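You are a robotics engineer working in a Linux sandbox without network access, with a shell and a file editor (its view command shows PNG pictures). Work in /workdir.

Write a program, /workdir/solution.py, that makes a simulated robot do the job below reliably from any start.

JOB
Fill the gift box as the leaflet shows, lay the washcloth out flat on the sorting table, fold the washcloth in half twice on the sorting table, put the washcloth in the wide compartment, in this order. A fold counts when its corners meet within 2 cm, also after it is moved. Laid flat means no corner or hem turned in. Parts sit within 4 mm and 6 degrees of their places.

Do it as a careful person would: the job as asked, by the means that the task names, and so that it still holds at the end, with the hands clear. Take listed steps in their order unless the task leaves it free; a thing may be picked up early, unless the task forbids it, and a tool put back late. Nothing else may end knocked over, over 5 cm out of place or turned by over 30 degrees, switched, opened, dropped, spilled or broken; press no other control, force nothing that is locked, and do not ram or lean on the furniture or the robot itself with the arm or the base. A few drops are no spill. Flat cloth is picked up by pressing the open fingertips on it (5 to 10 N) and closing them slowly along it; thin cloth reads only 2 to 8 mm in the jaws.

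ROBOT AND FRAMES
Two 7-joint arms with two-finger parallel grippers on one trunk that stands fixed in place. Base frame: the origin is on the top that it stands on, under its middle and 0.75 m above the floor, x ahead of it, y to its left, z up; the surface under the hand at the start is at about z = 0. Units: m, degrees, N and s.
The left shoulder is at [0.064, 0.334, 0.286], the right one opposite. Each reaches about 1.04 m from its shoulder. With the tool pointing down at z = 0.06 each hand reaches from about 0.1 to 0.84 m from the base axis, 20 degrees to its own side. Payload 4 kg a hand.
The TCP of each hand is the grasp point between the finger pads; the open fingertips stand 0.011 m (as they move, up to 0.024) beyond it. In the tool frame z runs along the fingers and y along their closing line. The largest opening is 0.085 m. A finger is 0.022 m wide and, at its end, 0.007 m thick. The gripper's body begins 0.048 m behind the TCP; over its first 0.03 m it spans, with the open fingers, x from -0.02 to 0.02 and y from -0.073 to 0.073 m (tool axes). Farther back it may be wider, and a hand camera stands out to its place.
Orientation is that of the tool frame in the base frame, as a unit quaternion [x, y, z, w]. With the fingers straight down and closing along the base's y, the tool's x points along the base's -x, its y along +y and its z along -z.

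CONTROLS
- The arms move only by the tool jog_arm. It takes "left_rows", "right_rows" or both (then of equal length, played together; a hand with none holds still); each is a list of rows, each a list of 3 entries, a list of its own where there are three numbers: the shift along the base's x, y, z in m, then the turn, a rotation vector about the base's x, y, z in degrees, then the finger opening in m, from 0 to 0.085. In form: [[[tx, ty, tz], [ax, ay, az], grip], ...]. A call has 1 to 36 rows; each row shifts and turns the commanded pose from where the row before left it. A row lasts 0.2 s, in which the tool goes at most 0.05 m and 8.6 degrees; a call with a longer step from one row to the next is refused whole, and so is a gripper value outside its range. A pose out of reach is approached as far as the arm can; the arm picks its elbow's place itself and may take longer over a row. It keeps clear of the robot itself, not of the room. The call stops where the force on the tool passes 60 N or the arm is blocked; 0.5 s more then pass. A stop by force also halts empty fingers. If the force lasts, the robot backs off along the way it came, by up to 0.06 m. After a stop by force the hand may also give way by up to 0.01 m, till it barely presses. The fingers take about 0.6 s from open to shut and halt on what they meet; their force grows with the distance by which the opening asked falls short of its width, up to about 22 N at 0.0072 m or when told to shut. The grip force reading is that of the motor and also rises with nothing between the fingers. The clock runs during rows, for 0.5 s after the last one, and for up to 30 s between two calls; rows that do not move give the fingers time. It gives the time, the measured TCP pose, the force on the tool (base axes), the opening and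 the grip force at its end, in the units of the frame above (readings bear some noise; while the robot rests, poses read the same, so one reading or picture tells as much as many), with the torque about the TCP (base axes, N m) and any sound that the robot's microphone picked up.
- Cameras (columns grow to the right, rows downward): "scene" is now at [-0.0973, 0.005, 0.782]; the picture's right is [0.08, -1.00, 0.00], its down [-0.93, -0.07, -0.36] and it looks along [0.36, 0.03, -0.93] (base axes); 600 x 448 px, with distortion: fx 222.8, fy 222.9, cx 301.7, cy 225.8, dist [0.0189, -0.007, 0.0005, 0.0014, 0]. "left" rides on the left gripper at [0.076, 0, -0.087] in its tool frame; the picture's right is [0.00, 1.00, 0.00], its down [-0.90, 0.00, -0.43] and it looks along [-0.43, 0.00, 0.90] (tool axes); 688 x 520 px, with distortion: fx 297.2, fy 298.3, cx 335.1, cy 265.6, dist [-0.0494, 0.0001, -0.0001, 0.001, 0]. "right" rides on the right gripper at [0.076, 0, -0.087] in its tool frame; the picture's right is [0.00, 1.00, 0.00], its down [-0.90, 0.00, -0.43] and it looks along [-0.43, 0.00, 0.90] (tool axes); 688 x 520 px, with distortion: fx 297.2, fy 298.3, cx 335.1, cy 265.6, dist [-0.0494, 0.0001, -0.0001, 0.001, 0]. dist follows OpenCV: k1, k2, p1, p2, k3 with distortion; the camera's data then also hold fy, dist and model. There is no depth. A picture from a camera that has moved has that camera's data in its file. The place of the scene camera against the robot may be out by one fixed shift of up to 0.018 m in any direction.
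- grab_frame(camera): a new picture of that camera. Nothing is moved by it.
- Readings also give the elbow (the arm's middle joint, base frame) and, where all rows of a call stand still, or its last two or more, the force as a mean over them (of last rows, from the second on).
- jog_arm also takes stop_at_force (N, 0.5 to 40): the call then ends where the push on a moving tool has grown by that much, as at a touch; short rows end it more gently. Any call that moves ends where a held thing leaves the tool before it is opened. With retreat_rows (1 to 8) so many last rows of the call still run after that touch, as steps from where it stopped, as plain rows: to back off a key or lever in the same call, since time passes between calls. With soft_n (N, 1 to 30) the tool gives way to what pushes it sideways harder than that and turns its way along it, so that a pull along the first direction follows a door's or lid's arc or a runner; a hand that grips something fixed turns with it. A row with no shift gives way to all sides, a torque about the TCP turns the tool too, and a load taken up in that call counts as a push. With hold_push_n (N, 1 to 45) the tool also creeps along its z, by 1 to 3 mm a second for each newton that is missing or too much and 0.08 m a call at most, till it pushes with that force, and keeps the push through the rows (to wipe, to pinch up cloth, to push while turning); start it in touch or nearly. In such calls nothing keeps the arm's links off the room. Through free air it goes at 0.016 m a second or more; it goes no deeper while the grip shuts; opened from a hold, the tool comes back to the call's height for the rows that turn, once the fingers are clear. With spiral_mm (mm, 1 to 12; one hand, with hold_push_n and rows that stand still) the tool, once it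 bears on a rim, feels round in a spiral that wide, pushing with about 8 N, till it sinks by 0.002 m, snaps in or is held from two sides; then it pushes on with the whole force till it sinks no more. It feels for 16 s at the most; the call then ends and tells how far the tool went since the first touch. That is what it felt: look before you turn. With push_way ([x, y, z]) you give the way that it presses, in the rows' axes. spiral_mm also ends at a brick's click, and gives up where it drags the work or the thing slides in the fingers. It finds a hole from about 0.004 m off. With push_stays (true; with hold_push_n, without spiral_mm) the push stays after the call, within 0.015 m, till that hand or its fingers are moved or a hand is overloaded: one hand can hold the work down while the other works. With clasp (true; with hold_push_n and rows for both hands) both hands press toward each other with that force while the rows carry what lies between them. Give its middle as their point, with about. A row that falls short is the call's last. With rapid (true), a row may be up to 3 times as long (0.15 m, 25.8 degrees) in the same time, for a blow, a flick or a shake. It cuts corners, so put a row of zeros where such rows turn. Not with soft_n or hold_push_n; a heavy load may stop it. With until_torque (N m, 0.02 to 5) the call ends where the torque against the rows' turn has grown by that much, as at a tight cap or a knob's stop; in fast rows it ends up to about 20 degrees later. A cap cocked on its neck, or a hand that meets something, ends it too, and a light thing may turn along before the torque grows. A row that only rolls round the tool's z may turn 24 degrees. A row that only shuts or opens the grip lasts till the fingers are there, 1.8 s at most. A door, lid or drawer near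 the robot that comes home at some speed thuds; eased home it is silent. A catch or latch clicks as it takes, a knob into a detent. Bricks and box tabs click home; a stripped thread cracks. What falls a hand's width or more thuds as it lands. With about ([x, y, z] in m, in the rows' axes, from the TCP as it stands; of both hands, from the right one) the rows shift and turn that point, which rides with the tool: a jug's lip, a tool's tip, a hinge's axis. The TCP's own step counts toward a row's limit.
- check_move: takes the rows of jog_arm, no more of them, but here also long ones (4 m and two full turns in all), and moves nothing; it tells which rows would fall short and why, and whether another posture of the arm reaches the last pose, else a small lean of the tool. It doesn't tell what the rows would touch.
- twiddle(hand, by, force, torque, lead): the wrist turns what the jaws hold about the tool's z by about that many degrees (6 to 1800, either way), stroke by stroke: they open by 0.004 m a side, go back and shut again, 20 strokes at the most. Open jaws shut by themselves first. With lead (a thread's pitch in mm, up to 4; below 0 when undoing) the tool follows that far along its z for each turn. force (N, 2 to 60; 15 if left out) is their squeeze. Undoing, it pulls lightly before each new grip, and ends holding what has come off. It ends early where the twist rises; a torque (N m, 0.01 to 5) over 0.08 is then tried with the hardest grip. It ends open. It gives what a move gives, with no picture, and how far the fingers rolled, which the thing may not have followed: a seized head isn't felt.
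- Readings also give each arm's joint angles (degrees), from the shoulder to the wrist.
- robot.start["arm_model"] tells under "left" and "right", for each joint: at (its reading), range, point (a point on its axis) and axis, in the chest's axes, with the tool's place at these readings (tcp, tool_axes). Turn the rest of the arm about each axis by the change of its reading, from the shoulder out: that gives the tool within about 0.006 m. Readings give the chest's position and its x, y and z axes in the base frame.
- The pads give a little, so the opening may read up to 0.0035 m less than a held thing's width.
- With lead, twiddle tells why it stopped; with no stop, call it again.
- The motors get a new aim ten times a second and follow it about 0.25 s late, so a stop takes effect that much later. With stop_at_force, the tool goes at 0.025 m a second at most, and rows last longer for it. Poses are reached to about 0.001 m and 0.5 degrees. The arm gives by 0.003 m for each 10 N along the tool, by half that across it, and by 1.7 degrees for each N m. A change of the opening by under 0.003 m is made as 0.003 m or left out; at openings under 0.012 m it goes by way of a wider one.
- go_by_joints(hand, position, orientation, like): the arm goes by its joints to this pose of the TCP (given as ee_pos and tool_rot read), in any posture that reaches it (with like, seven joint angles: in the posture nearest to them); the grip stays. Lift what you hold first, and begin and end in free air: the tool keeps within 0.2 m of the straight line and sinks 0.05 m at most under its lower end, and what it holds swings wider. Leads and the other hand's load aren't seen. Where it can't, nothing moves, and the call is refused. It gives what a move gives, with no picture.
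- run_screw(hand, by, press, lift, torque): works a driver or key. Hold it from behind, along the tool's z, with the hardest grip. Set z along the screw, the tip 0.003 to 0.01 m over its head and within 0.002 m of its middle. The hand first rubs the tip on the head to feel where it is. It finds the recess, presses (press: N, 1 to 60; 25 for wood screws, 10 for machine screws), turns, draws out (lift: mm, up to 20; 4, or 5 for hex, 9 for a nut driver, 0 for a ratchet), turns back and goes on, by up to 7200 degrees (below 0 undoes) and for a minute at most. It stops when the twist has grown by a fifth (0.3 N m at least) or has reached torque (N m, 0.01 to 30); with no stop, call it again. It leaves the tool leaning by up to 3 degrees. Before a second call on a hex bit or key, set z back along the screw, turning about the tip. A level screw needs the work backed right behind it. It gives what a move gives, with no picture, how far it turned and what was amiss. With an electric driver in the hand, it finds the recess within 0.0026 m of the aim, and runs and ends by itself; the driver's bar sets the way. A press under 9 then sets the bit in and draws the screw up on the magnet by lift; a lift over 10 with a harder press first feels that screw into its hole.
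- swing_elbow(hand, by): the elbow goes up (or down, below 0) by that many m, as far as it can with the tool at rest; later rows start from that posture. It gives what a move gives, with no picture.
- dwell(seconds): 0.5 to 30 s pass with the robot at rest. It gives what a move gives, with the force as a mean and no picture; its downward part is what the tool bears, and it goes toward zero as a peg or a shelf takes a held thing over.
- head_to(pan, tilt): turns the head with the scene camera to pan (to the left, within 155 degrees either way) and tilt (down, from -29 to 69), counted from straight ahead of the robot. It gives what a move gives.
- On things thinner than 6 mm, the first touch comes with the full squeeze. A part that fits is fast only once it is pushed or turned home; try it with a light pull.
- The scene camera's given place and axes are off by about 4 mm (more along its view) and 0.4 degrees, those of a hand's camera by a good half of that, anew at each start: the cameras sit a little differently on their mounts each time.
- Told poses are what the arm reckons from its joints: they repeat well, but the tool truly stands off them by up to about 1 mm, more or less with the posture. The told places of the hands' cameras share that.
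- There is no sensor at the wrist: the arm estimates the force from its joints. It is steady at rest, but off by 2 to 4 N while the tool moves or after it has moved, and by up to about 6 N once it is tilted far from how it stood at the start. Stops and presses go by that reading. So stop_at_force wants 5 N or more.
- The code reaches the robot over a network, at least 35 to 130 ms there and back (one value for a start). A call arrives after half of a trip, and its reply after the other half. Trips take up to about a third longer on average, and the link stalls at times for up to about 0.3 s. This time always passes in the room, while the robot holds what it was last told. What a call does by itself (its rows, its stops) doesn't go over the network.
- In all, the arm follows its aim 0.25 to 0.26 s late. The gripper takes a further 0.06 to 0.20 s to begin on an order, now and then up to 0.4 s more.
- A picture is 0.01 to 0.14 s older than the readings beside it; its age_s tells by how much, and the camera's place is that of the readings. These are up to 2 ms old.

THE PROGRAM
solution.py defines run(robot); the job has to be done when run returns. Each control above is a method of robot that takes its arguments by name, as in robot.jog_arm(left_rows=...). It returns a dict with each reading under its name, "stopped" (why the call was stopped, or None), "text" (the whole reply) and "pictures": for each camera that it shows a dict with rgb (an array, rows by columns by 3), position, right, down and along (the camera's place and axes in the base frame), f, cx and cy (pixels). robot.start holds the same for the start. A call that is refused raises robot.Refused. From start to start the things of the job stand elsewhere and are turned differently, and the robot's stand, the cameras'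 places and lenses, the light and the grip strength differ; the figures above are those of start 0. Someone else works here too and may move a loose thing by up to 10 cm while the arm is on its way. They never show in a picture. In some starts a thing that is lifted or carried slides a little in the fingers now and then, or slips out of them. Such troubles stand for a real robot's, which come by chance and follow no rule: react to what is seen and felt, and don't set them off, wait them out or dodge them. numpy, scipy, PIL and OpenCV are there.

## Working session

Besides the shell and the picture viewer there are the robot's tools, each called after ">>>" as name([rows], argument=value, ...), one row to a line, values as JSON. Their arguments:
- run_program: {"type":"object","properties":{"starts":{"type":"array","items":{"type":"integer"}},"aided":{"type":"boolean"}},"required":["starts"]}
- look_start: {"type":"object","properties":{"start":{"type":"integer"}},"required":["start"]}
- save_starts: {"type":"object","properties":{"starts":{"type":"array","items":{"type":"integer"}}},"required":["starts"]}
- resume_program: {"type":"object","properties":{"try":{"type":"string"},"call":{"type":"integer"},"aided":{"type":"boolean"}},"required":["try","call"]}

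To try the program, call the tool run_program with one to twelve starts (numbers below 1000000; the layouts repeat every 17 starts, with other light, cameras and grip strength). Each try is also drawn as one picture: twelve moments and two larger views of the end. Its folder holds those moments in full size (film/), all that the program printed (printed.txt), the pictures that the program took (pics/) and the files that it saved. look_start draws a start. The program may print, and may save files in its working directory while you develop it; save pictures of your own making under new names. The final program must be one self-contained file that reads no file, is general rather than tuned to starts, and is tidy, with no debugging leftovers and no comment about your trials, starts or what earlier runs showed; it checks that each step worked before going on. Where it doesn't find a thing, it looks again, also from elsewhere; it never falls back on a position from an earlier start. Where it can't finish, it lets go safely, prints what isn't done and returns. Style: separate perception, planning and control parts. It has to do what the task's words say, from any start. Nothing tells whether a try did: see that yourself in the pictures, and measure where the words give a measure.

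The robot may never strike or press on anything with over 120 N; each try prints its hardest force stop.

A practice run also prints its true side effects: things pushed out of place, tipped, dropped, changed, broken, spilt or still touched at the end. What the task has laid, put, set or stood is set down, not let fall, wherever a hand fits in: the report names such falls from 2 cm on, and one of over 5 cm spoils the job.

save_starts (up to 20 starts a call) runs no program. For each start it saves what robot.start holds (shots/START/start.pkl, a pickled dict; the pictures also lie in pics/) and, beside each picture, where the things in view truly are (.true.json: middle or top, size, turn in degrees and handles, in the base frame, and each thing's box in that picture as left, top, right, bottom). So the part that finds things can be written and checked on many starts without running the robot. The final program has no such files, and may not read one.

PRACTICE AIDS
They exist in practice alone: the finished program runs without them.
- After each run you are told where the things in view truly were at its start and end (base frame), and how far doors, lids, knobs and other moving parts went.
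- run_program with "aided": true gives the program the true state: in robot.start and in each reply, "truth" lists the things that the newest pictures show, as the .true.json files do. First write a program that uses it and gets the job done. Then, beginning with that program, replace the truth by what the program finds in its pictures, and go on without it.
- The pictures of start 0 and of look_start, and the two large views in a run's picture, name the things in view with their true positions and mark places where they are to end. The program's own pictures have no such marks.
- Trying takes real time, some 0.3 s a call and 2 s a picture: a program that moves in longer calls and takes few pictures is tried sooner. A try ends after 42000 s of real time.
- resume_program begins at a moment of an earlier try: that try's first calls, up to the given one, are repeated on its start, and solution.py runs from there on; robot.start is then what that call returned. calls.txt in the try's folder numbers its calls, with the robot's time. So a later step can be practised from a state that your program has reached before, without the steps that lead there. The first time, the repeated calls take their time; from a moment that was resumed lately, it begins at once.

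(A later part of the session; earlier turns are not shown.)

```bash
cd /workdir; wc -l src/*.py; ls runs | tail -5
```

```text
    44 src/a_head.py
   158 src/b_geometry.py
   197 src/c_control.py
   115 src/d_view.py
   151 src/e_shapes.py
   178 src/f_parts.py
   163 src/h_cloth_seen.py
   166 src/j_room.py
   153 src/k_box_plan.py
   364 src/k_cloth_plan.py
   133 src/n_worker.py
   207 src/o_box_job.py
   399 src/p_cloth_job.py
    78 src/y_debug.py
    19 src/z_main.py
  2525 total
118_start171
118_start172
118_start173
118_start174
118_start175
```

```bash
cd /workdir; cat src/o_box_job.py
```

```text
# ======================================================================================
# The job: the gift box
# ======================================================================================

class BoxWork(Worker):
    """The right hand puts the parts into the box one by one."""

    # Where to look for parts and with which yaw, in the box's frame. Strips are seen at a slant.
    JAR_VANTAGES = ((0.22, -0.02, 90), (0.25, 0.08, 270), (0.05, -0.05, 90), (0.35, -0.1, 90))
    STRIP_VANTAGES = ((0.21, 0.15, 270), (0.22, -0.1, 90), (0.1, 0.05, 180), (0.3, 0.05, 0))

    def __init__(self, arms, room):
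        super().__init__(arms, room)
        self.placed = []

    def note_jars(self, view):
        """Keep track of the jars that are still to be packed."""
        jars = self.room.jars
        for colour in COLOURS.keys() - {part.colour for part in self.placed}:
            known = jars[colour].origin if colour in jars else self.room.box.at(0.22, -0.07)
            for place in sorted(spot_jars(view, colour), key=lambda place: span(place, known)):
                lid = span(place, known) < 0.3 and outline_jar([view], colour, place)
                if lid and lid_shows(view, colour, lid):
                    jars[colour] = lid
                    break

    def look_around(self, vantage=JAR_VANTAGES[0]):
        """A picture of the parts from high above."""
        u, v, turn = vantage
        box = self.room.box
        view = self.look_at("right", box.at(u, v), 0.36, [box.yaw + turn, box.yaw + turn + 180])
        self.note_jars(view)
        return view

    def find_strip(self, part):
        """Measure a strip from beside its middle, where both ends show alike."""
        for vantage in self.STRIP_VANTAGES:
            view, box = self.look_around(vantage), self.room.box
            strip = spot_strip(view, part.length, box.at(0.16, 0.03), 0.2, box, 0.45)
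            print("  rough", strip and true_part(part, strip), DBG["strip_fit"].pieces) #DBG
            if strip is None:
                continue
            nearer = math.copysign(1, strip.to_local(view.position)[1])
            for side in (nearer, -nearer):
                view = self.look_at("right", strip.at(0, side * 0.045), 0.14, [strip.yaw - side * 90])
                close = spot_strip(view, part.length, strip.origin, 0.024, box, 0.7)
                print("  fine", close and true_part(part, close), DBG["strip_fit"].pieces) #DBG
                if close:
                    return close
        raise Failed(f"the {part.name} is not in sight")

    def find_jar(self, part):
        """Measure a jar's lid from two sides."""
        for vantage in (None, *self.JAR_VANTAGES):
            if vantage:
                self.look_around(vantage)
            if part.colour not in self.room.jars:
                continue
            views, lid = [], self.room.jars[part.colour]
            for turn in (90, 180):
                yaws = [self.room.box.yaw + turn + half for half in (0, 180)]
                views.append(self.look_from("right", plan_hover(self.room, lid.origin, yaws)))
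                lid = fit_lid(views, part.colour, outline_jar(views, part.colour, lid.origin))
                print("  lid", lid and (true_part(part, lid), DBG["lid_fit"].pieces)) #DBG
                if lid is None:
                    break
            else:
                upright = Frame(lid.origin, 0.0) if lid.tilt < 5 else None
                return fit_lid(views, part.colour, upright, (0.01, 0.01, 0.005, 0, 0, 0)) or lid
        raise Failed(f"the {part.name} is not in sight")

    def take(self, part, grasp, start):
        """Grip the part; returns the grasp as it came out."""
        arms = self.arms
        pose = grasp.pose(start, grasp.wide)
        self.travel("right", pose.shifted(start.axes[2] * 0.06))
        if part.colour and not lid_shows(arms.look("right"), part.colour, start):
            raise Failed("it has been moved")
        arms.go("right", pose.shifted(start.axes[2] * 0.03))
        if arms.probe({"right": pose}, force=8.0):
            raise Failed("something is in the fingers' way")
        arms.set_grip("right", 0.0)
        print("  gripped", arms.opening("right"), arms.force("right")) #DBG
        self.check_held(part)
        return grasp.as_taken(start, arms.pose("right"))

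    def holds(self, part):
        return self.arms.grip["right"] == 0 and -0.0016 < self.arms.opening("right") - part.width < 0.003

    def check_held(self, part):
        if not self.holds(part):
            raise Failed("it is not in the fingers")

    def seat(self, part, grasp, end):
        """Lower the part till it stands; where it catches, try a little to the side."""
        arms = self.arms
        for along, across in SEAT_OFFSETS[part.length]:
            seat = grasp.pose(end.moved((along, across, 0)))
            if along or across:
                above = arms.pose("right").p[2] - seat.p[2] + 0.005
                arms.go("right", arms.commanded("right").raised(0.005), seat.raised(above))
            arms.creep("right", [seat], 18.0 if part.length == LONG_STRIP else 7.0, 0.02 if part.colour else 0.0018)
            self.check_held(part)
            print("  seat %.4f" % (arms.pose("right").p[2] - seat.p[2]), along, across, arms.force("right"), bool(arms.reading["stopped"])) #DBG
            if arms.pose("right").p[2] - seat.p[2] < 0.01:
                return
        if part.length == LONG_STRIP:
            # Wedged, it would lift the box; let loose for a moment, it comes free or drops home.
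            arms.set_grip("right", grasp.loose)
            arms.set_grip("right", 0.0)
            if not self.holds(part):
                return
        raise Failed("it does not go in")

    def let_go(self, grasp):
        loose = self.arms.commanded("right").opened(grasp.loose)
        self.arms.go("right", loose, loose.raised(0.01), loose.raised(0.025), loose.raised(0.09))

    def carry(self, part, grasp, start, end):
        poses = plan_carry(grasp, part, start, end)
        self.arms.go("right", *poses[:2], step=0.025)
        self.arms.go("right", *poses[2:], step=0.035)
        self.check_held(part)

    def set_in(self, part, grasp, end):
        arms = self.arms
        turn = round((end.yaw - part.goal(self.room.box).yaw) / 15) * 15
        self.follow_box(arms.look("right"))
        print("  above", true_in_hand(part, grasp, end, arms)) #DBG
        end = part.goal(self.room.box).moved((0, 0, 0), turn)
        dip, level = plan_entry(grasp, part, end)
        arms.go("right", dip[0].raised(0.016), dip[0].raised(0.008), step=0.02)
        caught = arms.creep("right", dip, force=7.0)
        if level and (caught or arms.creep("right", level, force=14.0)):
            arms.look("right"); print("  caught", caught, true_in_hand(part, grasp, end, arms)) #DBG
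            raise Failed("it catches on the rim")
        arms.trim("right")
        self.seat(part, grasp, end)
        print("   end off", np.round(ab((arms.pose("right").p - grasp.pose(end).p) * 1e3), 1), "%.2f" % (arms.pose("right").yaw - grasp.pose(end).yaw)) #DBG
        self.let_go(grasp)

    def check_place(self, part):
        """Look at the part from where the hand has drawn back to, and from two more places."""
        above = self.arms.commanded("right")
        for side in (0, 1, -1) if part.colour else (1, -1):
            if side:
                self.arms.go("right", plan_aside(above, self.room.box, side))
            view = self.arms.look("right")
            self.follow_box(view)
            goal = part.goal(self.room.box)
            stands = jar_stands(view, part.colour, goal) if part.colour else strip_stands(view, part.length, goal)
            print("  placed", true_part(part, goal), stands, DBG["stands"]) #DBG
            if stands:
                return
        raise Failed("it does not stand in its place")

    def hand_back(self, part, grasp, start):
        """Stand a part that sits askew in the fingers down, to take it anew: a strip in its
        holder, a jar in the wide compartment."""
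        arms = self.arms
        if part.colour:
            start = Frame(self.room.box.at(0, WIDE_MIDDLE, BOX_FLOOR + part.height), start.yaw)
        pose, over = arms.commanded("right"), plan_carry(grasp, part, start, start)[-1]
        arms.go("right", pose.raised(over.p[2] - pose.p[2]), over, over.raised(-0.04), step=0.03)
        arms.probe({"right": grasp.pose(start)}, force=7.0)
        arms.look("right"); print("  handed back", arms.pose("right").p[2] - grasp.pose(start).p[2], true_in_hand(part, grasp, start, arms)) #DBG
        self.let_go(grasp)

    def back_off(self):
        """Open the fingers a little and draw them straight out."""
        pose = self.arms.pose("right")
        pose = pose.opened(max(pose.grip, min(self.arms.opening("right") + 0.01, WIDE_OPEN)))
        with suppress(Stopped):
            self.arms.go("right", pose, pose.raised(max(0.0, 0.16 - pose.p[2])), step=0.025)

    def pack(self, part):
        seen = self.find_jar(part) if part.colour else self.find_strip(part)
        self.room.jars.pop(part.colour, None)
        grasp, start, end = plan_grasp(self.room, part, seen, part.goal(self.room.box))
        grasp, box = self.take(part, grasp, start), self.room.box
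        try:
            self.carry(part, grasp, start, end)
            self.set_in(part, grasp, end)
        except Failed:
            if self.holds(part):
                self.hand_back(part, grasp, start.carried(box, self.room.box))
            raise
        self.room.note_packed(part)
        self.check_place(part)
        self.placed.append(part)

    def fill(self, parts):
        self.park("left")
        for part in parts:
            print(part.name, "t", self.arms.reading["t"]) #DBG
            for _ in range(5):
                try:
                    self.pack(part)
                    break
                except Failed as trouble:
                    print(f"The {part.name} needs another try: {trouble}")
                    self.back_off()
                    self.arms.look("right"); print("   truth", [(ab(t["centre"]), t["yaw"] + 45, t["tilt"]) for t in DBG["truth"].get(part.name)]) #DBG
            else:
                raise Failed(f"the {part.name} is not in the box")
```

```bash
cd /workdir; cat src/a_head.py src/b_geometry.py src/c_control.py
```

```text
"""Fill the gift box as its leaflet shows, then flatten, fold and pack the washcloth.

Parts: geometry, control (Arms), perception (views, box, parts, leaflet, cloth), planning
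(Room and the plan_* functions) and the job itself. Units are metres, degrees and newtons.
"""
import copy
import itertools
import math
from contextlib import suppress
from dataclasses import dataclass, replace
from functools import cached_property, lru_cache

import cv2
import numpy as np
from scipy import ndimage
from scipy.optimize import least_squares, linear_sum_assignment
from scipy.spatial.transform import Rotation

HANDS = ("left", "right")
OTHER = {"left": "right", "right": "left"}

# The robot's own build.
SHOULDER = {"left": np.array([0.06, 0.33, 0.286]), "right": np.array([0.06, -0.33, 0.286])}
UPPER_ARM, FOREARM, WRIST_TO_TCP = 0.4208, 0.3143, 0.3095
POST_RADIUS = 0.046
WIDE_OPEN = 0.085
CAMERA_OFFSET, CAMERA_HEIGHT = 0.076, 0.087

# The things of the job.
BOX_HALF = np.array([0.089, 0.1425])
BOX_FLOOR, BOX_RIM, BOX_WALL = 0.010, 0.056, 0.003
DIVIDER, WIDE_MIDDLE, NARROW_MIDDLE = -0.034, 0.0535, -0.0875
BOARD_TOP = 0.006
LONG_STRIP, SHORT_STRIP, STRIP_HEIGHT, STRIP_THICKNESS = 0.170, 0.102, 0.04, 0.003
HOLDER_FLOOR, SLOT_OFFSET = 0.008, 0.029
JAR_RADIUS, JAR_HEIGHT, LID_RADIUS = 0.0225, 0.067, 0.0185
LEAFLET_HALF_WIDTH, LEAFLET_DEPTH, LEAFLET_RIDGE, LEAFLET_HEIGHT = 0.21, 0.193, 0.157, 0.265
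CLOTH_SIDE = 0.264


class Failed(Exception):
    """A step did not work out; the text says which."""


# ======================================================================================
# Geometry
# ======================================================================================

UP = np.array([0.0, 0.0, 1.0])


def unit(angle):
    """Level unit vector at a bearing."""
    return np.array([math.cos(math.radians(angle)), math.sin(math.radians(angle)), 0.0])


def bearing(vector):
    return math.degrees(math.atan2(vector[1], vector[0]))


def wrap(angle, period=360.0):
    return (angle + period / 2) % period - period / 2


def at_height(point, z):
    return np.array([point[0], point[1], z])


def span(a, b):
    """Level distance between two points."""
    return math.hypot(a[0] - b[0], a[1] - b[1])


def crossing(a, along_a, b, along_b):
    """Where two level lines meet."""
    return a + along_a * np.cross(b - a, along_b)[2] / (np.cross(along_a, along_b)[2] or 1e-9)


@dataclass
class Frame:
    """A frame with u along its yaw, v to the left of that and z up.

    `lean` is a level vector: the way its z leans, as long as the angle.
    """
    origin: np.ndarray
    yaw: float
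    lean: np.ndarray = (0.0, 0.0, 0.0)

    @property
    def tilt(self):
        return math.hypot(*self.lean)

    @property
    def axes(self):
        level = np.array([unit(self.yaw), unit(self.yaw + 90), UP])
        if not self.tilt:
            return level
        return Rotation.from_rotvec(np.cross(UP, self.lean), degrees=True).apply(level)

    def moved(self, shift, turn=0.0, pitch=0.0, roll=0.0):
        """Shifted along its own axes, turned, and leant toward its u and its v."""
        return Frame(self.to_base(shift), self.yaw + turn,
                     self.lean + pitch * unit(self.yaw) + roll * unit(self.yaw + 90))

    def carried(self, old, new):
        """Where this frame gets to when what it stands on goes from `old` to `new`."""
        return Frame(new.to_base(old.to_local(self.origin)), self.yaw + new.yaw - old.yaw, self.lean)

    def at(self, u, v, z=0.0):
        return self.to_base(np.array([u, v, z]))

    def to_base(self, points):
        return self.origin + np.asarray(points) @ self.axes

    def to_local(self, points):
        return (np.asarray(points) - self.origin) @ self.axes.T


def finger_length(opening):
    """How far the fingertips stand beyond the TCP."""
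    return 0.024 - 0.013 * (opening / WIDE_OPEN) ** 2


@dataclass
class Pose:
    """A hand that points down, turned by `yaw` and then leant, with its opening.

    The camera sits on the side opposite to `yaw` and the fingers close square to it.
    `lean` is a level vector: the way the fingers point, as long as their angle.
    """
    p: np.ndarray
    yaw: float
    lean: np.ndarray = (0.0, 0.0, 0.0)
    grip: float = 0.0

    @property
    def rot(self):
        tilt = Rotation.from_rotvec(np.cross(self.lean, UP), degrees=True)
        turn = Rotation.from_euler("z", self.yaw, degrees=True)
        return (tilt * turn).as_matrix() @ np.diag([-1.0, 1.0, -1.0])

    @property
    def tip(self):
        return self.p + self.rot[:, 2] * finger_length(self.grip)

    @classmethod
    def from_tip(cls, tip, yaw, lean=(0.0, 0.0, 0.0), grip=0.0):
        pose = cls(np.asarray(tip, float), yaw, np.asarray(lean, float), grip)
        return pose.shifted(-pose.rot[:, 2] * finger_length(grip))

    @classmethod
    def from_rotation(cls, p, rot, near_yaw, grip):
        way = rot[:, 2]
        lean = unit(bearing(way)) * math.degrees(math.acos(np.clip(-way[2], -1, 1)))
        upright = Rotation.from_rotvec(np.cross(UP, lean), degrees=True).apply(rot[:, 0])
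        return cls(np.array(p, float), near_yaw + wrap(bearing(-upright) - near_yaw), lean, grip)

    def shifted(self, by):
        return replace(self, p=self.p + by)

    def raised(self, by):
        return self.shifted(UP * by)

    def opened(self, grip):
        return replace(self, grip=grip)

    def blend(self, other, share):
        def mix(a, b):
            return (1 - share) * np.asarray(a) + share * np.asarray(b)
        return Pose(mix(self.p, other.p), float(mix(self.yaw, other.yaw)),
                    mix(self.lean, other.lean), other.grip)


def turn_between(a, b):
    return Rotation.from_matrix(b.rot @ a.rot.T).as_rotvec(degrees=True)


def wrist_of(pose):
    return pose.p - WRIST_TO_TCP * pose.rot[:, 2]


def highest_elbow(hand, pose):
    arm = wrist_of(pose) - SHOULDER[hand]
    length = np.linalg.norm(arm)
    along = arm / length
    across = UP - along * along[2]
    part = min(UPPER_ARM, (length ** 2 + UPPER_ARM ** 2 - FOREARM ** 2) / (2 * length))
    return (SHOULDER[hand] + along * part
            + across / np.linalg.norm(across) * math.sqrt(UPPER_ARM ** 2 - part ** 2))


def wrist_bearing(hand, pose):
    """Bearing of the wrist from the shoulder; the yaw has one turn of travel from there."""
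    return bearing(wrist_of(pose) - SHOULDER[hand])


def wound(hand, pose):
    """The same pose with its yaw counted within the travel of the last joint."""
    start = wrist_bearing(hand, pose)
    return replace(pose, yaw=start + (pose.yaw - start) % 360)


# ======================================================================================
# Control
# ======================================================================================

class Stopped(Failed):
    """A move ended before its goal."""


class Arms:
    """Moves the hands through poses and keeps the latest readings."""

    ROWS_PER_CALL = 36
    TURN_PER_ROW = 8.0
    ARRIVED = 0.02
    THINNEST = 0.0013

    def __init__(self, robot):
        self.robot = robot
        self.reading = robot.start
        self.mount = {camera: np.zeros(6) for camera in (*HANDS, "scene")}
        self.cast = {camera: np.ones(3) for camera in (*HANDS, "scene")}
        self.grip = {hand: min(self.opening(hand), WIDE_OPEN) for hand in HANDS}
        self.yaw = dict.fromkeys(HANDS, 0.0)
        self.yaw = {hand: wound(hand, self.pose(hand)).yaw for hand in HANDS}
        self.aim = {hand: self.pose(hand) for hand in HANDS}

    def pose(self, hand):
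        rot = Rotation.from_quat(self.reading[hand + "_tool_rot"]).as_matrix()
        return Pose.from_rotation(self.reading[hand + "_ee_pos"], rot, self.yaw[hand],
                                  self.grip[hand])

    def commanded(self, hand):
        """Where the next rows start: the last aim, unless the hand is plainly somewhere else."""
        aim, now = self.aim[hand], self.pose(hand)
        near = math.dist(aim.p, now.p) < 0.0012 and np.linalg.norm(turn_between(aim, now)) < 0.7
        return aim.opened(now.grip) if near else now

    def opening(self, hand):
        return self.reading[hand + "_opening"]

    def force(self, hand):
        return np.array(self.reading[hand + "_ft_force"])

    def grips_something(self, hand):
        return self.grip[hand] == 0 and self.opening(hand) > self.THINNEST

    def tips_apart(self):
        return np.linalg.norm(self.pose("left").tip - self.pose("right").tip)

    def _call(self, control, **arguments):
        try:
            return getattr(self.robot, control)(**arguments)
        except self.robot.Refused as refusal:
            raise Failed(f"{control} was refused: {refusal}") from refusal

    def look(self, camera):
        reply = self._call("grab_frame", camera=camera)
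        log_picture(self, camera, reply) #DBG
        view = View(reply["pictures"][camera], self.cast[camera], self.reading.get(camera + "_opening"))
        return view.remounted(self.mount[camera])

    def wait(self, seconds):
        self.reading = self._call("dwell", seconds=seconds)

    def _steps(self, paths, step):
        """Cut the hands' paths, played leg by leg together, into poses one row apart."""
        steps = {hand: [self.commanded(hand)] for hand in paths}
        for leg in zip(*paths.values()):
            starts = [poses[-1] for poses in steps.values()]
            count = max(math.ceil(max(
                np.linalg.norm(b.p - a.p) / step, 1e-6,
                math.hypot(abs(b.yaw - a.yaw) + 0.1 * np.linalg.norm(np.subtract(b.lean, a.lean)),
                           np.linalg.norm(np.subtract(b.lean, a.lean))) / self.TURN_PER_ROW))
                for a, b in zip(starts, leg))
            for poses, a, b in zip(steps.values(), starts, leg):
                poses += [a.blend(b, (k + 1) / count) for k in range(count)]
        return steps

    @staticmethod
    def _rows(poses):
        return [[(b.p - a.p).tolist(), turn_between(a, b).tolist(), float(b.grip)]
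                for a, b in zip(poses, poses[1:])]

    def _play(self, steps, **options):
        """One call. Returns why it ended early, or None."""
        rows = {hand + "_rows": self._rows(poses) for hand, poses in steps.items()}
        self.reading = self._call("jog_arm", **rows, **options)
        trouble = self.reading["stopped"]
        for hand, poses in steps.items():
            now = self.pose(hand)
            nearest = min(poses[::-1], key=lambda q: np.linalg.norm(q.p - now.p)
                          + 0.002 * abs(wrap(q.yaw - now.yaw)))
            self.yaw[hand] = nearest.yaw
            self.aim[hand] = self.pose(hand) if trouble else poses[-1]
            self.grip[hand] = nearest.grip if trouble else poses[-1].grip
            slack = 0.3 if "out of reach" in self.reading["text"] else 1.0
            if not trouble and (np.linalg.norm(poses[-1].p - now.p) > self.ARRIVED * slack
                                or np.linalg.norm(turn_between(now, poses[-1])) > 12 * slack):
                trouble = f"the {hand} arm fell short"
        log_jog(self, steps, trouble) #DBG
        return trouble

    def move(self, paths, step=0.045, **options):
        """Follow `paths` ({hand: [poses]}) at `step` metres a row; raises Stopped."""
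        steps = self._steps(paths, step)
        for first in range(0, len(next(iter(steps.values()))) - 1, self.ROWS_PER_CALL):
            trouble = self._play({hand: poses[first:first + self.ROWS_PER_CALL + 1]
                                  for hand, poses in steps.items()}, **options)
            if trouble:
                raise Stopped(trouble)

    def carry(self, paths, step):
        """Like move; arms that get in each other's way make for the goal again with raised elbows."""
        for hand in paths:
            self.raise_elbow(hand)
        try:
            self.move(paths, step)
        except Stopped:
            if self.reading["stopped"]:
                raise
            for hand in paths:
                self.raise_elbow(hand)
            self.move({hand: path[-1:] for hand, path in paths.items()}, step)

    def go(self, hand, *poses, step=0.045, **options):
        self.move({hand: list(poses)}, step, **options)

    def probe(self, goals, force=5.0, step=0.02):
        """Creep toward `goals` ({hand: pose}); True if a hand met resistance on the way."""
        return self._feel({hand: [goal] for hand, goal in goals.items()}, force, step)

    def creep(self, hand, poses, force, step=0.02):
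        """Like probe, for one hand along several poses."""
        return self._feel({hand: poses}, force, step)

    def _feel(self, paths, force, step):
        try:
            self.move(paths, step, stop_at_force=force)
        except Stopped:
            if not self.reading["stopped"]:
                raise
            return True
        return False

    def trim(self, hand):
        """Make up for what the hand lags behind its aim, sideways and in yaw."""
        aim, now = self.commanded(hand), self.pose(hand)
        self.go(hand, replace(aim, p=aim.p + at_height(aim.p - now.p, 0), yaw=2 * aim.yaw - now.yaw))
        self.aim[hand] = aim
        print("   trim", np.round(ab((aim.p - now.p) * 1e3), 1), "%.2f" % (aim.yaw - now.yaw), "->", np.round(ab((aim.p - self.pose(hand).p) * 1e3), 1), "%.2f" % (aim.yaw - self.pose(hand).yaw)) #DBG

    def press(self, hand, poses, force):
        """Play `poses`, one to a row, while the hand bears on what is under it."""
        now = self.pose(hand)
        poses = [pose.shifted(now.p - poses[0].p) for pose in poses]
        rows = [[(b.tip - a.tip).tolist(), [0.0, 0.0, 0.0], float(b.grip)]
                for a, b in zip(poses[:1] * 2 + poses, poses[:1] + poses)]
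        self.reading = self._call("jog_arm", **{hand + "_rows": rows}, hold_push_n=force)
        self.grip[hand] = poses[-1].grip

    def raise_elbow(self, hand):
        """The elbow drifts over many moves, which would run the shoulder into its stop."""
        drift = math.dist(self.reading[hand + "_elbow"], highest_elbow(hand, self.pose(hand)))
        if drift > 0.08:
            before = self.reading[hand + "_joint angles"] #DBG
            self.reading = self._call("swing_elbow", hand=hand, by=0.3)
            print("   elbow", hand, "%.3f -> %.3f" % (drift, math.dist(self.reading[hand + "_elbow"], highest_elbow(hand, self.pose(hand)))), before, self.reading[hand + "_joint angles"], ab(self.pose(hand).p)) #DBG

    def unwind(self, hand, pose):
        """Go to `pose` by the joints if the arm has rolled over; only for hands in free air."""
        there = math.dist(self.pose(hand).p, pose.p) < self.ARRIVED
        if there and abs(self.reading[hand + "_joint angles"][2]) < 45:
            return
        sign, way = (1 if hand == "right" else -1), wrist_bearing(hand, pose)
        print("   unwind", hand, self.reading[hand + "_joint angles"]) #DBG
        self.reading = self._call("go_by_joints", hand=hand, position=pose.p.tolist(),
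                                  orientation=Rotation.from_matrix(pose.rot).as_quat().tolist(),
                                  like=[sign * way, 18, 0, 93, 0, 71, sign * (pose.yaw - way - 180)])
        print("   ->", self.reading[hand + "_joint angles"]) #DBG
        self.yaw[hand] = pose.yaw
        self.aim[hand] = self.pose(hand)

    def set_grip(self, hand, opening):
        self.go(hand, self.commanded(hand).opened(opening))

    def can_follow(self, paths):
        """Ask the robot whether the paths are in reach and clear of its own body."""
        steps = self._steps(paths, 0.045)
        count = len(next(iter(steps.values()))) - 1
        picks = np.unique(np.linspace(0, count, min(count, 24) + 1).round().astype(int))
        rows = {hand + "_rows": self._rows([poses[k] for k in picks])
                for hand, poses in steps.items()}
        text = self._call("check_move", **rows)["text"]
        if "every row is in reach" not in text: print("   check:", text[:260]) #DBG
        return "every row is in reach" in text
```

```bash
cd /workdir; cat src/d_view.py src/e_shapes.py src/f_parts.py
```

```text
# ======================================================================================
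# Perception: cameras and colours
# ======================================================================================

class View:
    """A picture with its camera and, for a hand's camera, the opening of the fingers before it."""

    def __init__(self, picture, cast=np.ones(3), opening=WIDE_OPEN):
        self.rgb, self.cast, self.opening = np.asarray(picture["rgb"]), cast, opening
        self.position = np.array(picture["position"], float)
        axes = np.array([picture[key] for key in ("right", "down", "along")], float)
        self.axes = Rotation.from_matrix(axes).as_matrix()
        self.matrix = np.array([[picture["f"], 0, picture["cx"]],
                                [0, picture.get("fy", picture["f"]), picture["cy"]], [0, 0, 1]])
        self.dist = np.array(picture.get("dist", np.zeros(5)), float)

    def remounted(self, error):
        """This view with its camera shifted (m) and turned (rad) in its own axes."""
        view = copy.copy(self)
        view.position = self.position + error[:3] @ self.axes
        view.axes = Rotation.from_rotvec(error[3:]).as_matrix().T @ self.axes
        return view

    def project(self, points):
        local = (np.asarray(points) - self.position) @ self.axes.T
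        depth = np.maximum(local[..., 2], 1e-4)
        x, y = local[..., 0] / depth, local[..., 1] / depth
        k1, k2, p1, p2 = self.dist[:4]
        r2 = np.minimum(x * x + y * y, 4.0)
        k = 1 + k1 * r2 + k2 * r2 * r2
        x, y = (x * k + 2 * p1 * x * y + p2 * (r2 + 2 * x * x),
                y * k + p1 * (r2 + 2 * y * y) + 2 * p2 * x * y)
        pixels = np.stack([x, y], -1) * np.diag(self.matrix)[:2] + self.matrix[:2, 2]
        return np.clip(pixels, -1e4, 1e4)

    def rays(self, pixels):
        flat = cv2.undistortPoints(np.array(pixels, float).reshape(-1, 1, 2), self.matrix, self.dist)
        return np.column_stack([flat.reshape(-1, 2), np.ones(len(flat))]) @ self.axes

    def on_level(self, pixels, z):
        """Where the pixels' rays meet the level at height z."""
        rays = self.rays(pixels)
        return self.position + rays * (z - self.position[2]) / rays[:, 2:]

    @cached_property
    def log_rgb(self):
        return np.log(cv2.GaussianBlur(self.rgb.astype(np.float32), (0, 0), 0.7) + 4)

    @cached_property
    def magenta(self):
        """Red and blue against green: little changed by shadow or by warm or cold light."""
        return self.log_rgb @ np.float32([1, -2, 1])

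    @cached_property
    def past_fingers(self):
        """The part of the picture that the fingers leave free."""
        rows, columns = np.indices(self.rgb.shape[:2])
        if self.opening is None:
            return rows >= 0
        x = (columns - self.matrix[0, 2]) / self.matrix[0, 0]
        y = (rows - self.matrix[1, 2]) / self.matrix[1, 1]
        if self.opening < 0.014:
            return y < np.maximum(0.11, 0.5 * abs(x))
        return (y < 0.11) | ((abs(x) < 0.3) & (y < 0.58))

    @cached_property
    def white(self):
        """The darkest channel, as a share of what is bright in the picture."""
        darkest = cv2.GaussianBlur(self.rgb.astype(np.float32), (0, 0), 0.6).min(2)
        return darkest / np.percentile(darkest, 95)

    @cached_property
    def hsv(self):
        """Hue (degrees), saturation and value, freed of the camera's colour cast."""
        neutral = cv2.GaussianBlur(self.rgb.astype(np.float32), (0, 0), 0.7) / (255 * self.cast)
        return cv2.cvtColor(neutral.astype(np.float32), cv2.COLOR_RGB2HSV)

    @cached_property
    def brown(self):
        """Red against green, which tells card from wood; dulled where a jar's colour shows."""
        red = cv2.GaussianBlur(self.log_rgb @ np.float32([1, -1, 0]), (0, 0), 0.7)
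        red -= math.log(self.cast[0] / self.cast[1])
        gaudy = (self.hsv[..., 1] > 0.68) | (abs(wrap(self.hsv[..., 0] - 40)) > 35) | (red > 0.45)
        gaudy = cv2.morphologyEx(gaudy.astype(np.uint8), cv2.MORPH_OPEN, np.ones((5, 5)))
        return np.where(cv2.dilate(gaudy, np.ones((5, 5))), 0.12, np.clip(red, 0.08, 0.32))

    @staticmethod
    def at_pixels(image, pixels):
        """Values of `image` at pixels; 0 outside."""
        flat = np.reshape(pixels, (-1, pixels.shape[-2], 2)).astype(np.float32)
        values = cv2.remap(np.asarray(image, np.float32), flat, None, cv2.INTER_LINEAR)
        return values.reshape(pixels.shape[:-1] + image.shape[2:])

    def sample(self, image, points):
        """Values of `image`, which is as large as the picture, at points in the room."""
        return self.at_pixels(image, self.project(points))


class Grid:
    """A raster on a level of the room, for pictures seen from straight above."""

    def __init__(self, frame, u_range, v_range, cell):
        self.frame, self.cell = frame, cell
        self.u, self.v = np.arange(*u_range, cell), np.arange(*v_range, cell)

    def points(self, z):
        u, v = np.meshgrid(self.u, self.v)
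        return self.frame.to_base(np.stack([u, v, np.full_like(u, z)], -1))

    def to_base(self, cells, z=0.0):
        """Points in the room for (column, row) pairs."""
        local = np.asarray(cells, float) * self.cell + [self.u[0], self.v[0]]
        return self.frame.to_base(np.concatenate([local, np.full_like(local[..., :1], z)], -1))


# ======================================================================================
# Perception: things of known shape
# ======================================================================================

def search(view, image, marks, centre, reach, yaws, cell=0.003):
    """Frame near `centre` at which `image` best agrees with `marks`, rows of u, v, z, weight."""
    rim = math.ceil(np.linalg.norm(marks[:, :2], axis=1).max() / cell) + 1
    count = 2 * round(reach / cell) + 1
    bounds = np.array([-(count // 2 + rim), count // 2 + rim + 0.5]) * cell
    grid = Grid(Frame(at_height(centre, 0), 0), bounds, bounds, cell)
    levels = {z: view.sample(image, grid.points(z)) for z in set(marks[:, 2])}
    best = (-np.inf, None)
    for yaw in yaws:
        offsets = (marks[:, :2] @ Frame(None, yaw).axes[:2, :2] / cell).round().astype(int) + rim
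        score = sum(weight * levels[z][row:row + count, column:column + count]
                    for (column, row), (z, weight) in zip(offsets, marks[:, 2:].astype(float)))
        if score.max() > best[0]:
            row, column = np.unravel_index(score.argmax(), score.shape)
            best = score.max(), Frame(grid.to_base([column + rim, row + rim]), float(yaw))
    return best[1]


class Edges:
    """Straight borders of a thing in its own frame, cut into short pieces."""

    def __init__(self, borders, piece=0.016):
        """`borders` holds start, end and the side on which the picture's values are higher."""
        points, inward = [], []
        for start, end, side in borders:
            count = max(1, round(math.dist(start, end) / piece))
            points += list(np.linspace(start, end, count * 9).reshape(count, 9, 3))
            inward += [side] * count
        self.points, self.inward = np.array(points), np.array(inward, float)

    def marks(self, gap):
        """Marks for `search`: on the thing and beside it, `gap` from each piece."""
        return np.concatenate([
            np.column_stack([(self.points[:, 4] + sign * gap * self.inward).round(3),
                             np.full(len(self.points), sign)]) for sign in (1, -1)])

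    def sight(self, view, image, frame, reach, contrast):
        """Which pieces show within `reach` metres of their places, their pixels and normals."""
        points = frame.to_base(self.points)
        pixels = view.project(points)
        along = pixels[:, -1] - pixels[:, 0]
        normal = along[:, ::-1] * [1, -1] / (np.linalg.norm(along, axis=1)[:, None] + 1e-9)
        inward = view.project(points[:, 4] + 0.001 * self.inward @ frame.axes) - pixels[:, 4]
        normal *= np.sign((normal * inward).sum(1))[:, None]
        most = max(2.0, reach * view.matrix[0, 0] / math.dist(points.mean((0, 1)), view.position))
        steps = np.arange(-most - 1.5, most + 1.6, 0.25)
        across = pixels[:, :, None] + steps[:, None] * normal[:, None, None]
        profiles = view.at_pixels(image, across).mean(1)
        rise = profiles[:, 8:] - profiles[:, :-8]
        peak = rise[:, 2:-2].argmax(1) + 2
        left, top, right = (rise[np.arange(len(rise)), peak + k] for k in (-2, 0, 2))
        shift = steps[peak + 4] + 0.25 * (right - left) / np.maximum(2 * top - left - right, 1e-9)
        in_view = view.at_pixels(view.past_fingers, across).min((1, 2)) > 0.99
        seen = in_view & (top > contrast) & (top >= np.maximum(left, right))
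        return seen, in_view, pixels[:, 4] + shift[:, None] * normal, normal


@dataclass
class Fit:
    """A fitted frame, the error of the camera's mount, and how well the borders agree."""
    frame: Frame
    mount: np.ndarray
    agreement: float
    pieces: int


MOUNT_SPREAD = np.array([0.002, 0.002, 0.005, 0.004, 0.004, 0.004])
LEVEL_PLAY, NO_PLAY = (0.02, 0.02, 0, 5, 0, 0), (0,) * 6


def fit_edges(sights, frame, reaches, contrast, play=LEVEL_PLAY, mount_free=False):
    """Move `frame` till the borders meet those in the pictures; `sights` are (view, image, edges).

    `play` tells how far the frame may be off, in the order of Frame.moved.
    """
    spread = np.r_[play, MOUNT_SPREAD * mount_free]
    free = np.flatnonzero(spread)
    state = np.zeros(len(free))

    def unpack(state):
        values = np.zeros(len(spread))
        values[free] = state * spread[free]
        return frame.moved(values[:3], *values[3:6]), values[6:]

    def misses(state, found):
        placed, mount = unpack(state)
        return np.concatenate([
            ((view.remounted(mount).project(placed.to_base(edges.points[seen, 4]))
              - pixels[seen]) * normal[seen]).sum(1)
            for (view, _, edges), (seen, _, pixels, normal) in zip(sights, found)])

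    for reach in reaches:
        placed, mount = unpack(state)
        found = [edges.sight(view.remounted(mount), image, placed, reach, contrast)
                 for view, image, edges in sights]
        slack = 0.5 + 100 * reach
        state = least_squares(lambda state: np.r_[misses(state, found) / slack, 0.5 * state], state,
                              loss="cauchy").x
    agreeing = int((abs(misses(state, found)) < 1.2).sum())
    DBG["misses"] = misses(state, found); DBG["found"] = found #DBG
    return Fit(*unpack(state), agreeing / max(1, sum(row[1].sum() for row in found)), agreeing)


def box_walls():
    """Middle lines of the walls' tops, short of the corners, with their normals."""
    u, v = BOX_HALF - BOX_WALL / 2
    return ([((x, 0.006 - v, BOX_RIM), (x, v - 0.006, BOX_RIM), unit(0)) for x in (-u, u)]
            + [((0.006 - u, y, BOX_RIM), (u - 0.006, y, BOX_RIM), unit(90)) for y in (-v, DIVIDER, v)])


RIM = Edges([(start - side * BOX_WALL / 2, end - side * BOX_WALL / 2, side)
             for start, end, normal in box_walls() for side in (normal, -normal)])


def spot_box(view, centre):
    """The box anywhere around `centre`, by the thin white lines of its rim; None if not there."""
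    lines = cv2.morphologyEx(view.log_rgb.min(2), cv2.MORPH_TOPHAT, np.ones((7, 7)))
    lines = cv2.GaussianBlur(np.minimum(lines, 0.25) * view.past_fingers, (0, 0), 1.5)
    marks = np.array([(*point, 1) for start, end, _ in box_walls()
                      for point in np.linspace(start, end, round(math.dist(start, end) / 0.015))])
    frame = search(view, lines, marks, centre, 0.25, range(-180, 180, 2))
    return fit_box([view], frame, mount_free=True)


def fit_box(views, frame, play=LEVEL_PLAY, mount_free=False, least=25):
    fit = fit_edges([(view, view.white, RIM) for view in views], frame,
                    (0.007, 0.003, 0.0015), 0.03, play, mount_free)
    return fit if fit.agreement > 0.5 and fit.pieces > least else None


FACE_UP = np.array([0, LEAFLET_RIDGE, LEAFLET_HEIGHT]) / math.hypot(LEAFLET_RIDGE, LEAFLET_HEIGHT)
LEAFLET_BORDER = Edges(
    [((0.006 - LEAFLET_HALF_WIDTH, 0, 0), (LEAFLET_HALF_WIDTH - 0.006, 0, 0), unit(90))]
    + [(side * LEAFLET_HALF_WIDTH * unit(0) + 0.01 * FACE_UP,
        side * LEAFLET_HALF_WIDTH * unit(0) + 0.15 * FACE_UP, -side * unit(0)) for side in (-1, 1)])


def spot_leaflet(view, centre, reach=0.22):
    """The leaflet that faces the robot, by the foot and the sides of its white front; or None."""
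    pale = cv2.GaussianBlur(view.log_rgb.min(2), (0, 0), 1.5)
    pale = np.clip(pale, *np.percentile(pale[view.past_fingers], (30, 97)))
    pale = (pale - pale.mean()) * view.past_fingers
    frame = search(view, pale, LEAFLET_BORDER.marks(0.005), centre, reach, range(-130, -9, 2), 0.004)
    fit = fit_edges([(view, view.white, LEAFLET_BORDER)], frame, (0.01, 0.004), 0.03)
    return fit if fit.agreement > 0.5 and fit.pieces > 20 else None


# ======================================================================================
# Perception: jars, strips and the leaflet's plan
# ======================================================================================

# Hue, its tolerance and the least saturation of each jar, under white light.
COLOURS = {"orange": (25, 12, 0.66), "yellow": (49, 11, 0.55), "green": (137, 30, 0.25),
           "blue": (217, 16, 0.36), "purple": (259, 23, 0.22), "pink": (329, 24, 0.2)}
ROUND = np.array([unit(angle) for angle in range(0, 361, 15)])
LID_BORDER = Edges([(LID_RADIUS * a, LID_RADIUS * b, -unit(bearing(a + b)))
                    for a, b in zip(ROUND, ROUND[1:])])
JAR_HULL = np.concatenate([radius * ROUND[1:] - UP * depth for radius, depth in (
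    (LID_RADIUS, 0), (JAR_RADIUS, 0.02), (JAR_RADIUS, 0.028), (JAR_RADIUS, JAR_HEIGHT))])


def white_of(view, box):
    """The colour in which this camera shows the white floor of the empty box."""
    floor = Grid(box, (-0.05, 0.05), (0.02, 0.1), 0.005).points(BOX_FLOOR)
    colour = np.median(view.sample(view.rgb, floor).reshape(-1, 3), axis=0)
    return colour / colour.mean()


def colour_mask(hsv, colour, floor=0.05):
    hue, tolerance, saturation = COLOURS[colour]
    return ((abs(wrap(hsv[..., 0] - hue)) < tolerance) & (hsv[..., 1] > saturation)
            & (hsv[..., 2] > floor))


def patches(mask, least):
    """Contours of the patches in `mask` that have at least so many pixels."""
    mask = cv2.morphologyEx(mask.astype(np.uint8), cv2.MORPH_OPEN, np.ones((3, 3)))
    contours = cv2.findContours(mask, cv2.RETR_EXTERNAL, cv2.CHAIN_APPROX_NONE)[0]
    return [contour[:, 0] for contour in contours if cv2.contourArea(contour) >= least]


def spot_jars(view, colour):
    """Rough places of the patches that have a jar's colour and size, the likeliest first."""
    found = []
    for pixels in patches(colour_mask(view.hsv, colour), 60):
        if view.rays(pixels)[:, 2].max() < -0.2:
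            rim = view.on_level(pixels, 0.06)
            area = cv2.contourArea(rim[:, :2].astype(np.float32))
            if 0.0006 < area < 0.0045:
                found.append((abs(area - 0.002), rim.mean(0)))
    return [place for _, place in sorted(found, key=lambda pair: pair[0])]


def outline_jar(views, colour, place):
    """The frame on the lid of the jar near `place`, by its coloured silhouette; or None.

    The lid and the shoulder have to fill the silhouette; label and shadow may hide the rest.
    """
    ways, reaches = ROUND[1:, :2].T, []
    for view in views:
        near = [pixels for pixels in patches(colour_mask(view.hsv, colour), 30)
                if span(view.on_level(pixels.mean(0), 0.05)[0], place) < 0.06]
        if not near:
            return None
        reaches.append((np.concatenate(near) @ ways).max(0) + 0.8)

    def frame(state):
        return Frame(state[:3], 0.0, at_height(state[3:], 0) * 1000).moved((0, 0, JAR_HEIGHT / 2))

    def misses(state):
        models = [view.project(frame(state).to_base(JAR_HULL)) @ ways for view in views]
        return np.concatenate([np.clip(reach, model[:-len(ways.T)].max(0), model.max(0)) - reach
                               for model, reach in zip(models, reaches)])

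    state = guess = np.r_[at_height(place, 0.038), 0, 0]
    for slack in (4, 1):
        state = least_squares(lambda s: np.r_[misses(s), (s - guess)[2:] / [0.004, 0.015, 0.015]],
                              state, loss="cauchy", f_scale=slack, x_scale=0.01).x
    return frame(state) if (abs(misses(state)) < 1.5).mean() > 0.6 else None


def fit_lid(views, colour, lid, play=(0.01, 0.01, 0.005, 0, 15, 15), least=18):
    """The frame on the jar's lid near `lid`, by the lid's rim and the jar's flanks; or None."""
    if lid is None or not all(lid_shows(view, colour, lid) for view in views):
        return None
    sights = []
    for view in views:
        unlike = view.log_rgb - np.median(view.sample(view.log_rgb, lid.to_base(0.01 * ROUND)), axis=0)
        ways = bearing(lid.to_local(view.position)) + np.r_[-108:-60:12, 60:108:12]
        flanks = Edges([(JAR_RADIUS * unit(way) - UP * 0.021, JAR_RADIUS * unit(way + 12) - UP * 0.021,
                         -unit(way + 6)) for way in ways])
        sights += [(view, -np.sqrt(np.linalg.norm(unlike, axis=2) + 0.3), LID_BORDER),
                   (view, -np.sqrt(2 * unlike.std(2) + 0.3), flanks)]
    fit = fit_edges(sights, lid, (0.004, 0.002, 0.001), 0.02, play)
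    DBG["lid_fit"] = fit #DBG
    return fit.frame if fit.pieces > least * len(views) else None


def lid_shows(view, colour, lid):
    coloured = colour_mask(view.hsv, colour) & view.past_fingers
    return view.sample(coloured, lid.to_base(0.012 * ROUND)).mean() > 0.9


def strip_borders(length, seen_from):
    """Top and ends of the strip's face on its +v (1) or -v (-1) side."""
    u, v = length / 2, seen_from * STRIP_THICKNESS / 2
    return Edges([((0.004 - u, v, 0), (u - 0.004, v, 0), -UP)]
                 + [((side * u, v, -0.036), (side * u, v, -0.002), -side * unit(0))
                    for side in (-1, 1)], piece=0.008)


def fit_strip(view, length, strip):
    """The strip near `strip`, with the share of its silhouette that shows as the agreement."""
    edges = strip_borders(length, np.sign(strip.to_local(view.position)[1]))
    fit = fit_edges([(view, view.brown - 0.2 * view.log_rgb[..., 1], edges)], strip,
                    (0.005, 0.002, 0.001), 0.015)
    return replace(fit, agreement=fit.pieces / len(edges.points))


def spot_strip(view, length, centre, reach, box, least):
    """The frame on top of a strip that stands outside the narrow compartment, or None.

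    Brown faces are tried in turn; `least` is the share of its silhouette that has to show.
    """
    u, heights = length / 2, (0.022, 0.032, 0.042)
    marks = np.array([(x, 0, z, 1) for x in np.linspace(0.004 - u, u - 0.004, 12) for z in heights]
                     + [(x, 0, 0.058, -1.5) for x in np.linspace(-u, u, 12)]
                     + [(side * (u + 0.006), 0, z, -3) for side in (-1, 1) for z in heights])
    brown, fits = (view.brown - 0.12) * view.past_fingers, []

    def leave_out(frame, *sides):
        corners = view.project(frame.to_base(list(itertools.product(*sides))))
        cv2.fillConvexPoly(brown, cv2.convexHull(corners.astype(np.int32)), 0.0)

    leave_out(box, (-BOX_HALF[0], BOX_HALF[0]), (-BOX_HALF[1], DIVIDER), (0, BOX_RIM))
    while len(fits) < 5 and not any(fit.agreement > 0.85 for fit in fits):
        frame = search(view, brown, marks, centre, reach, range(-90, 90, 3), 0.002)
        frame.origin[2] = HOLDER_FLOOR + STRIP_HEIGHT
        fits.append(fit_strip(view, length, frame))
        leave_out(frame, (-u, u), (-0.003, 0.003), (-STRIP_HEIGHT, 0))
    best = max(fits, key=lambda fit: fit.agreement)
    DBG["strip_fit"] = best #DBG
    return best.frame if best.agreement > least else None


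def strip_stands(view, length, strip):
    """Whether, seen at a slant, the card's brown ends where the top of `strip` is."""
    side, along = np.sign(strip.to_local(view.position)[1]), np.linspace(-0.45, 0.45, 25) * length
    face, behind = (strip.to_base([(u, side * v, z) for u in along]) for v, z in ((0.002, -0.004), (-0.005, 0)))
    seen = view.sample(view.past_fingers, face) > 0.99
    DBG["stands"] = (seen.sum(), seen.any() and np.median((view.sample(view.brown, face) - view.sample(view.brown, behind))[seen])) #DBG
    return seen.any() and np.median((view.sample(view.brown, face) - view.sample(view.brown, behind))[seen]) > 0.04


def jar_stands(view, colour, lid):
    """Whether the jar's lid shows within the tolerance of `lid`."""
    found = fit_lid([view], colour, lid, (0.01, 0.01, 0, 0, 0, 0), least=10)
    DBG["stands"] = found and np.round(lid.to_local(found.origin) * 1e3, 1) #DBG
    return found is not None and span(found.origin, lid.origin) < 0.0033


def read_plan(view, leaflet):
    """The colours in the leaflet's view from above: the row at the divider, then the outer one."""
    cell = 0.001
    u, up = np.meshgrid(np.arange(-LEAFLET_HALF_WIDTH, LEAFLET_HALF_WIDTH, cell),
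                        np.arange(0, 0.15, cell))
    face = leaflet.to_base(u[..., None] * unit(0) + up[..., None] * FACE_UP)
    hsv = view.sample(view.hsv, face) * view.sample(view.past_fingers, face)[..., None]
    hsv[..., 0] = view.at_pixels(view.hsv[..., 0], view.project(face).round())
    hsv[..., 1] *= 1.25
    discs = {}
    for colour in COLOURS:
        circles = [(cv2.minEnclosingCircle(pixels), cv2.contourArea(pixels))
                   for pixels in patches(colour_mask(hsv, colour), 60)]
        discs[colour] = [np.array(centre) for (centre, radius), area in circles
                         if area > 0.6 * math.pi * radius ** 2]
    for centres in itertools.product(*discs.values()):
        order = sorted(zip(discs, centres), key=lambda pair: -pair[1][1])
        rows = [sorted(row, key=lambda pair: pair[1][0]) for row in (order[:3], order[3:])]
        places = np.array([[centre for _, centre in row] for row in rows])
        if max(np.ptp(places[..., 0], axis=0).max(), np.ptp(places[..., 1], axis=1).max()) < 5:
            return [[colour for colour, _ in row] for row in rows]
    return None
```

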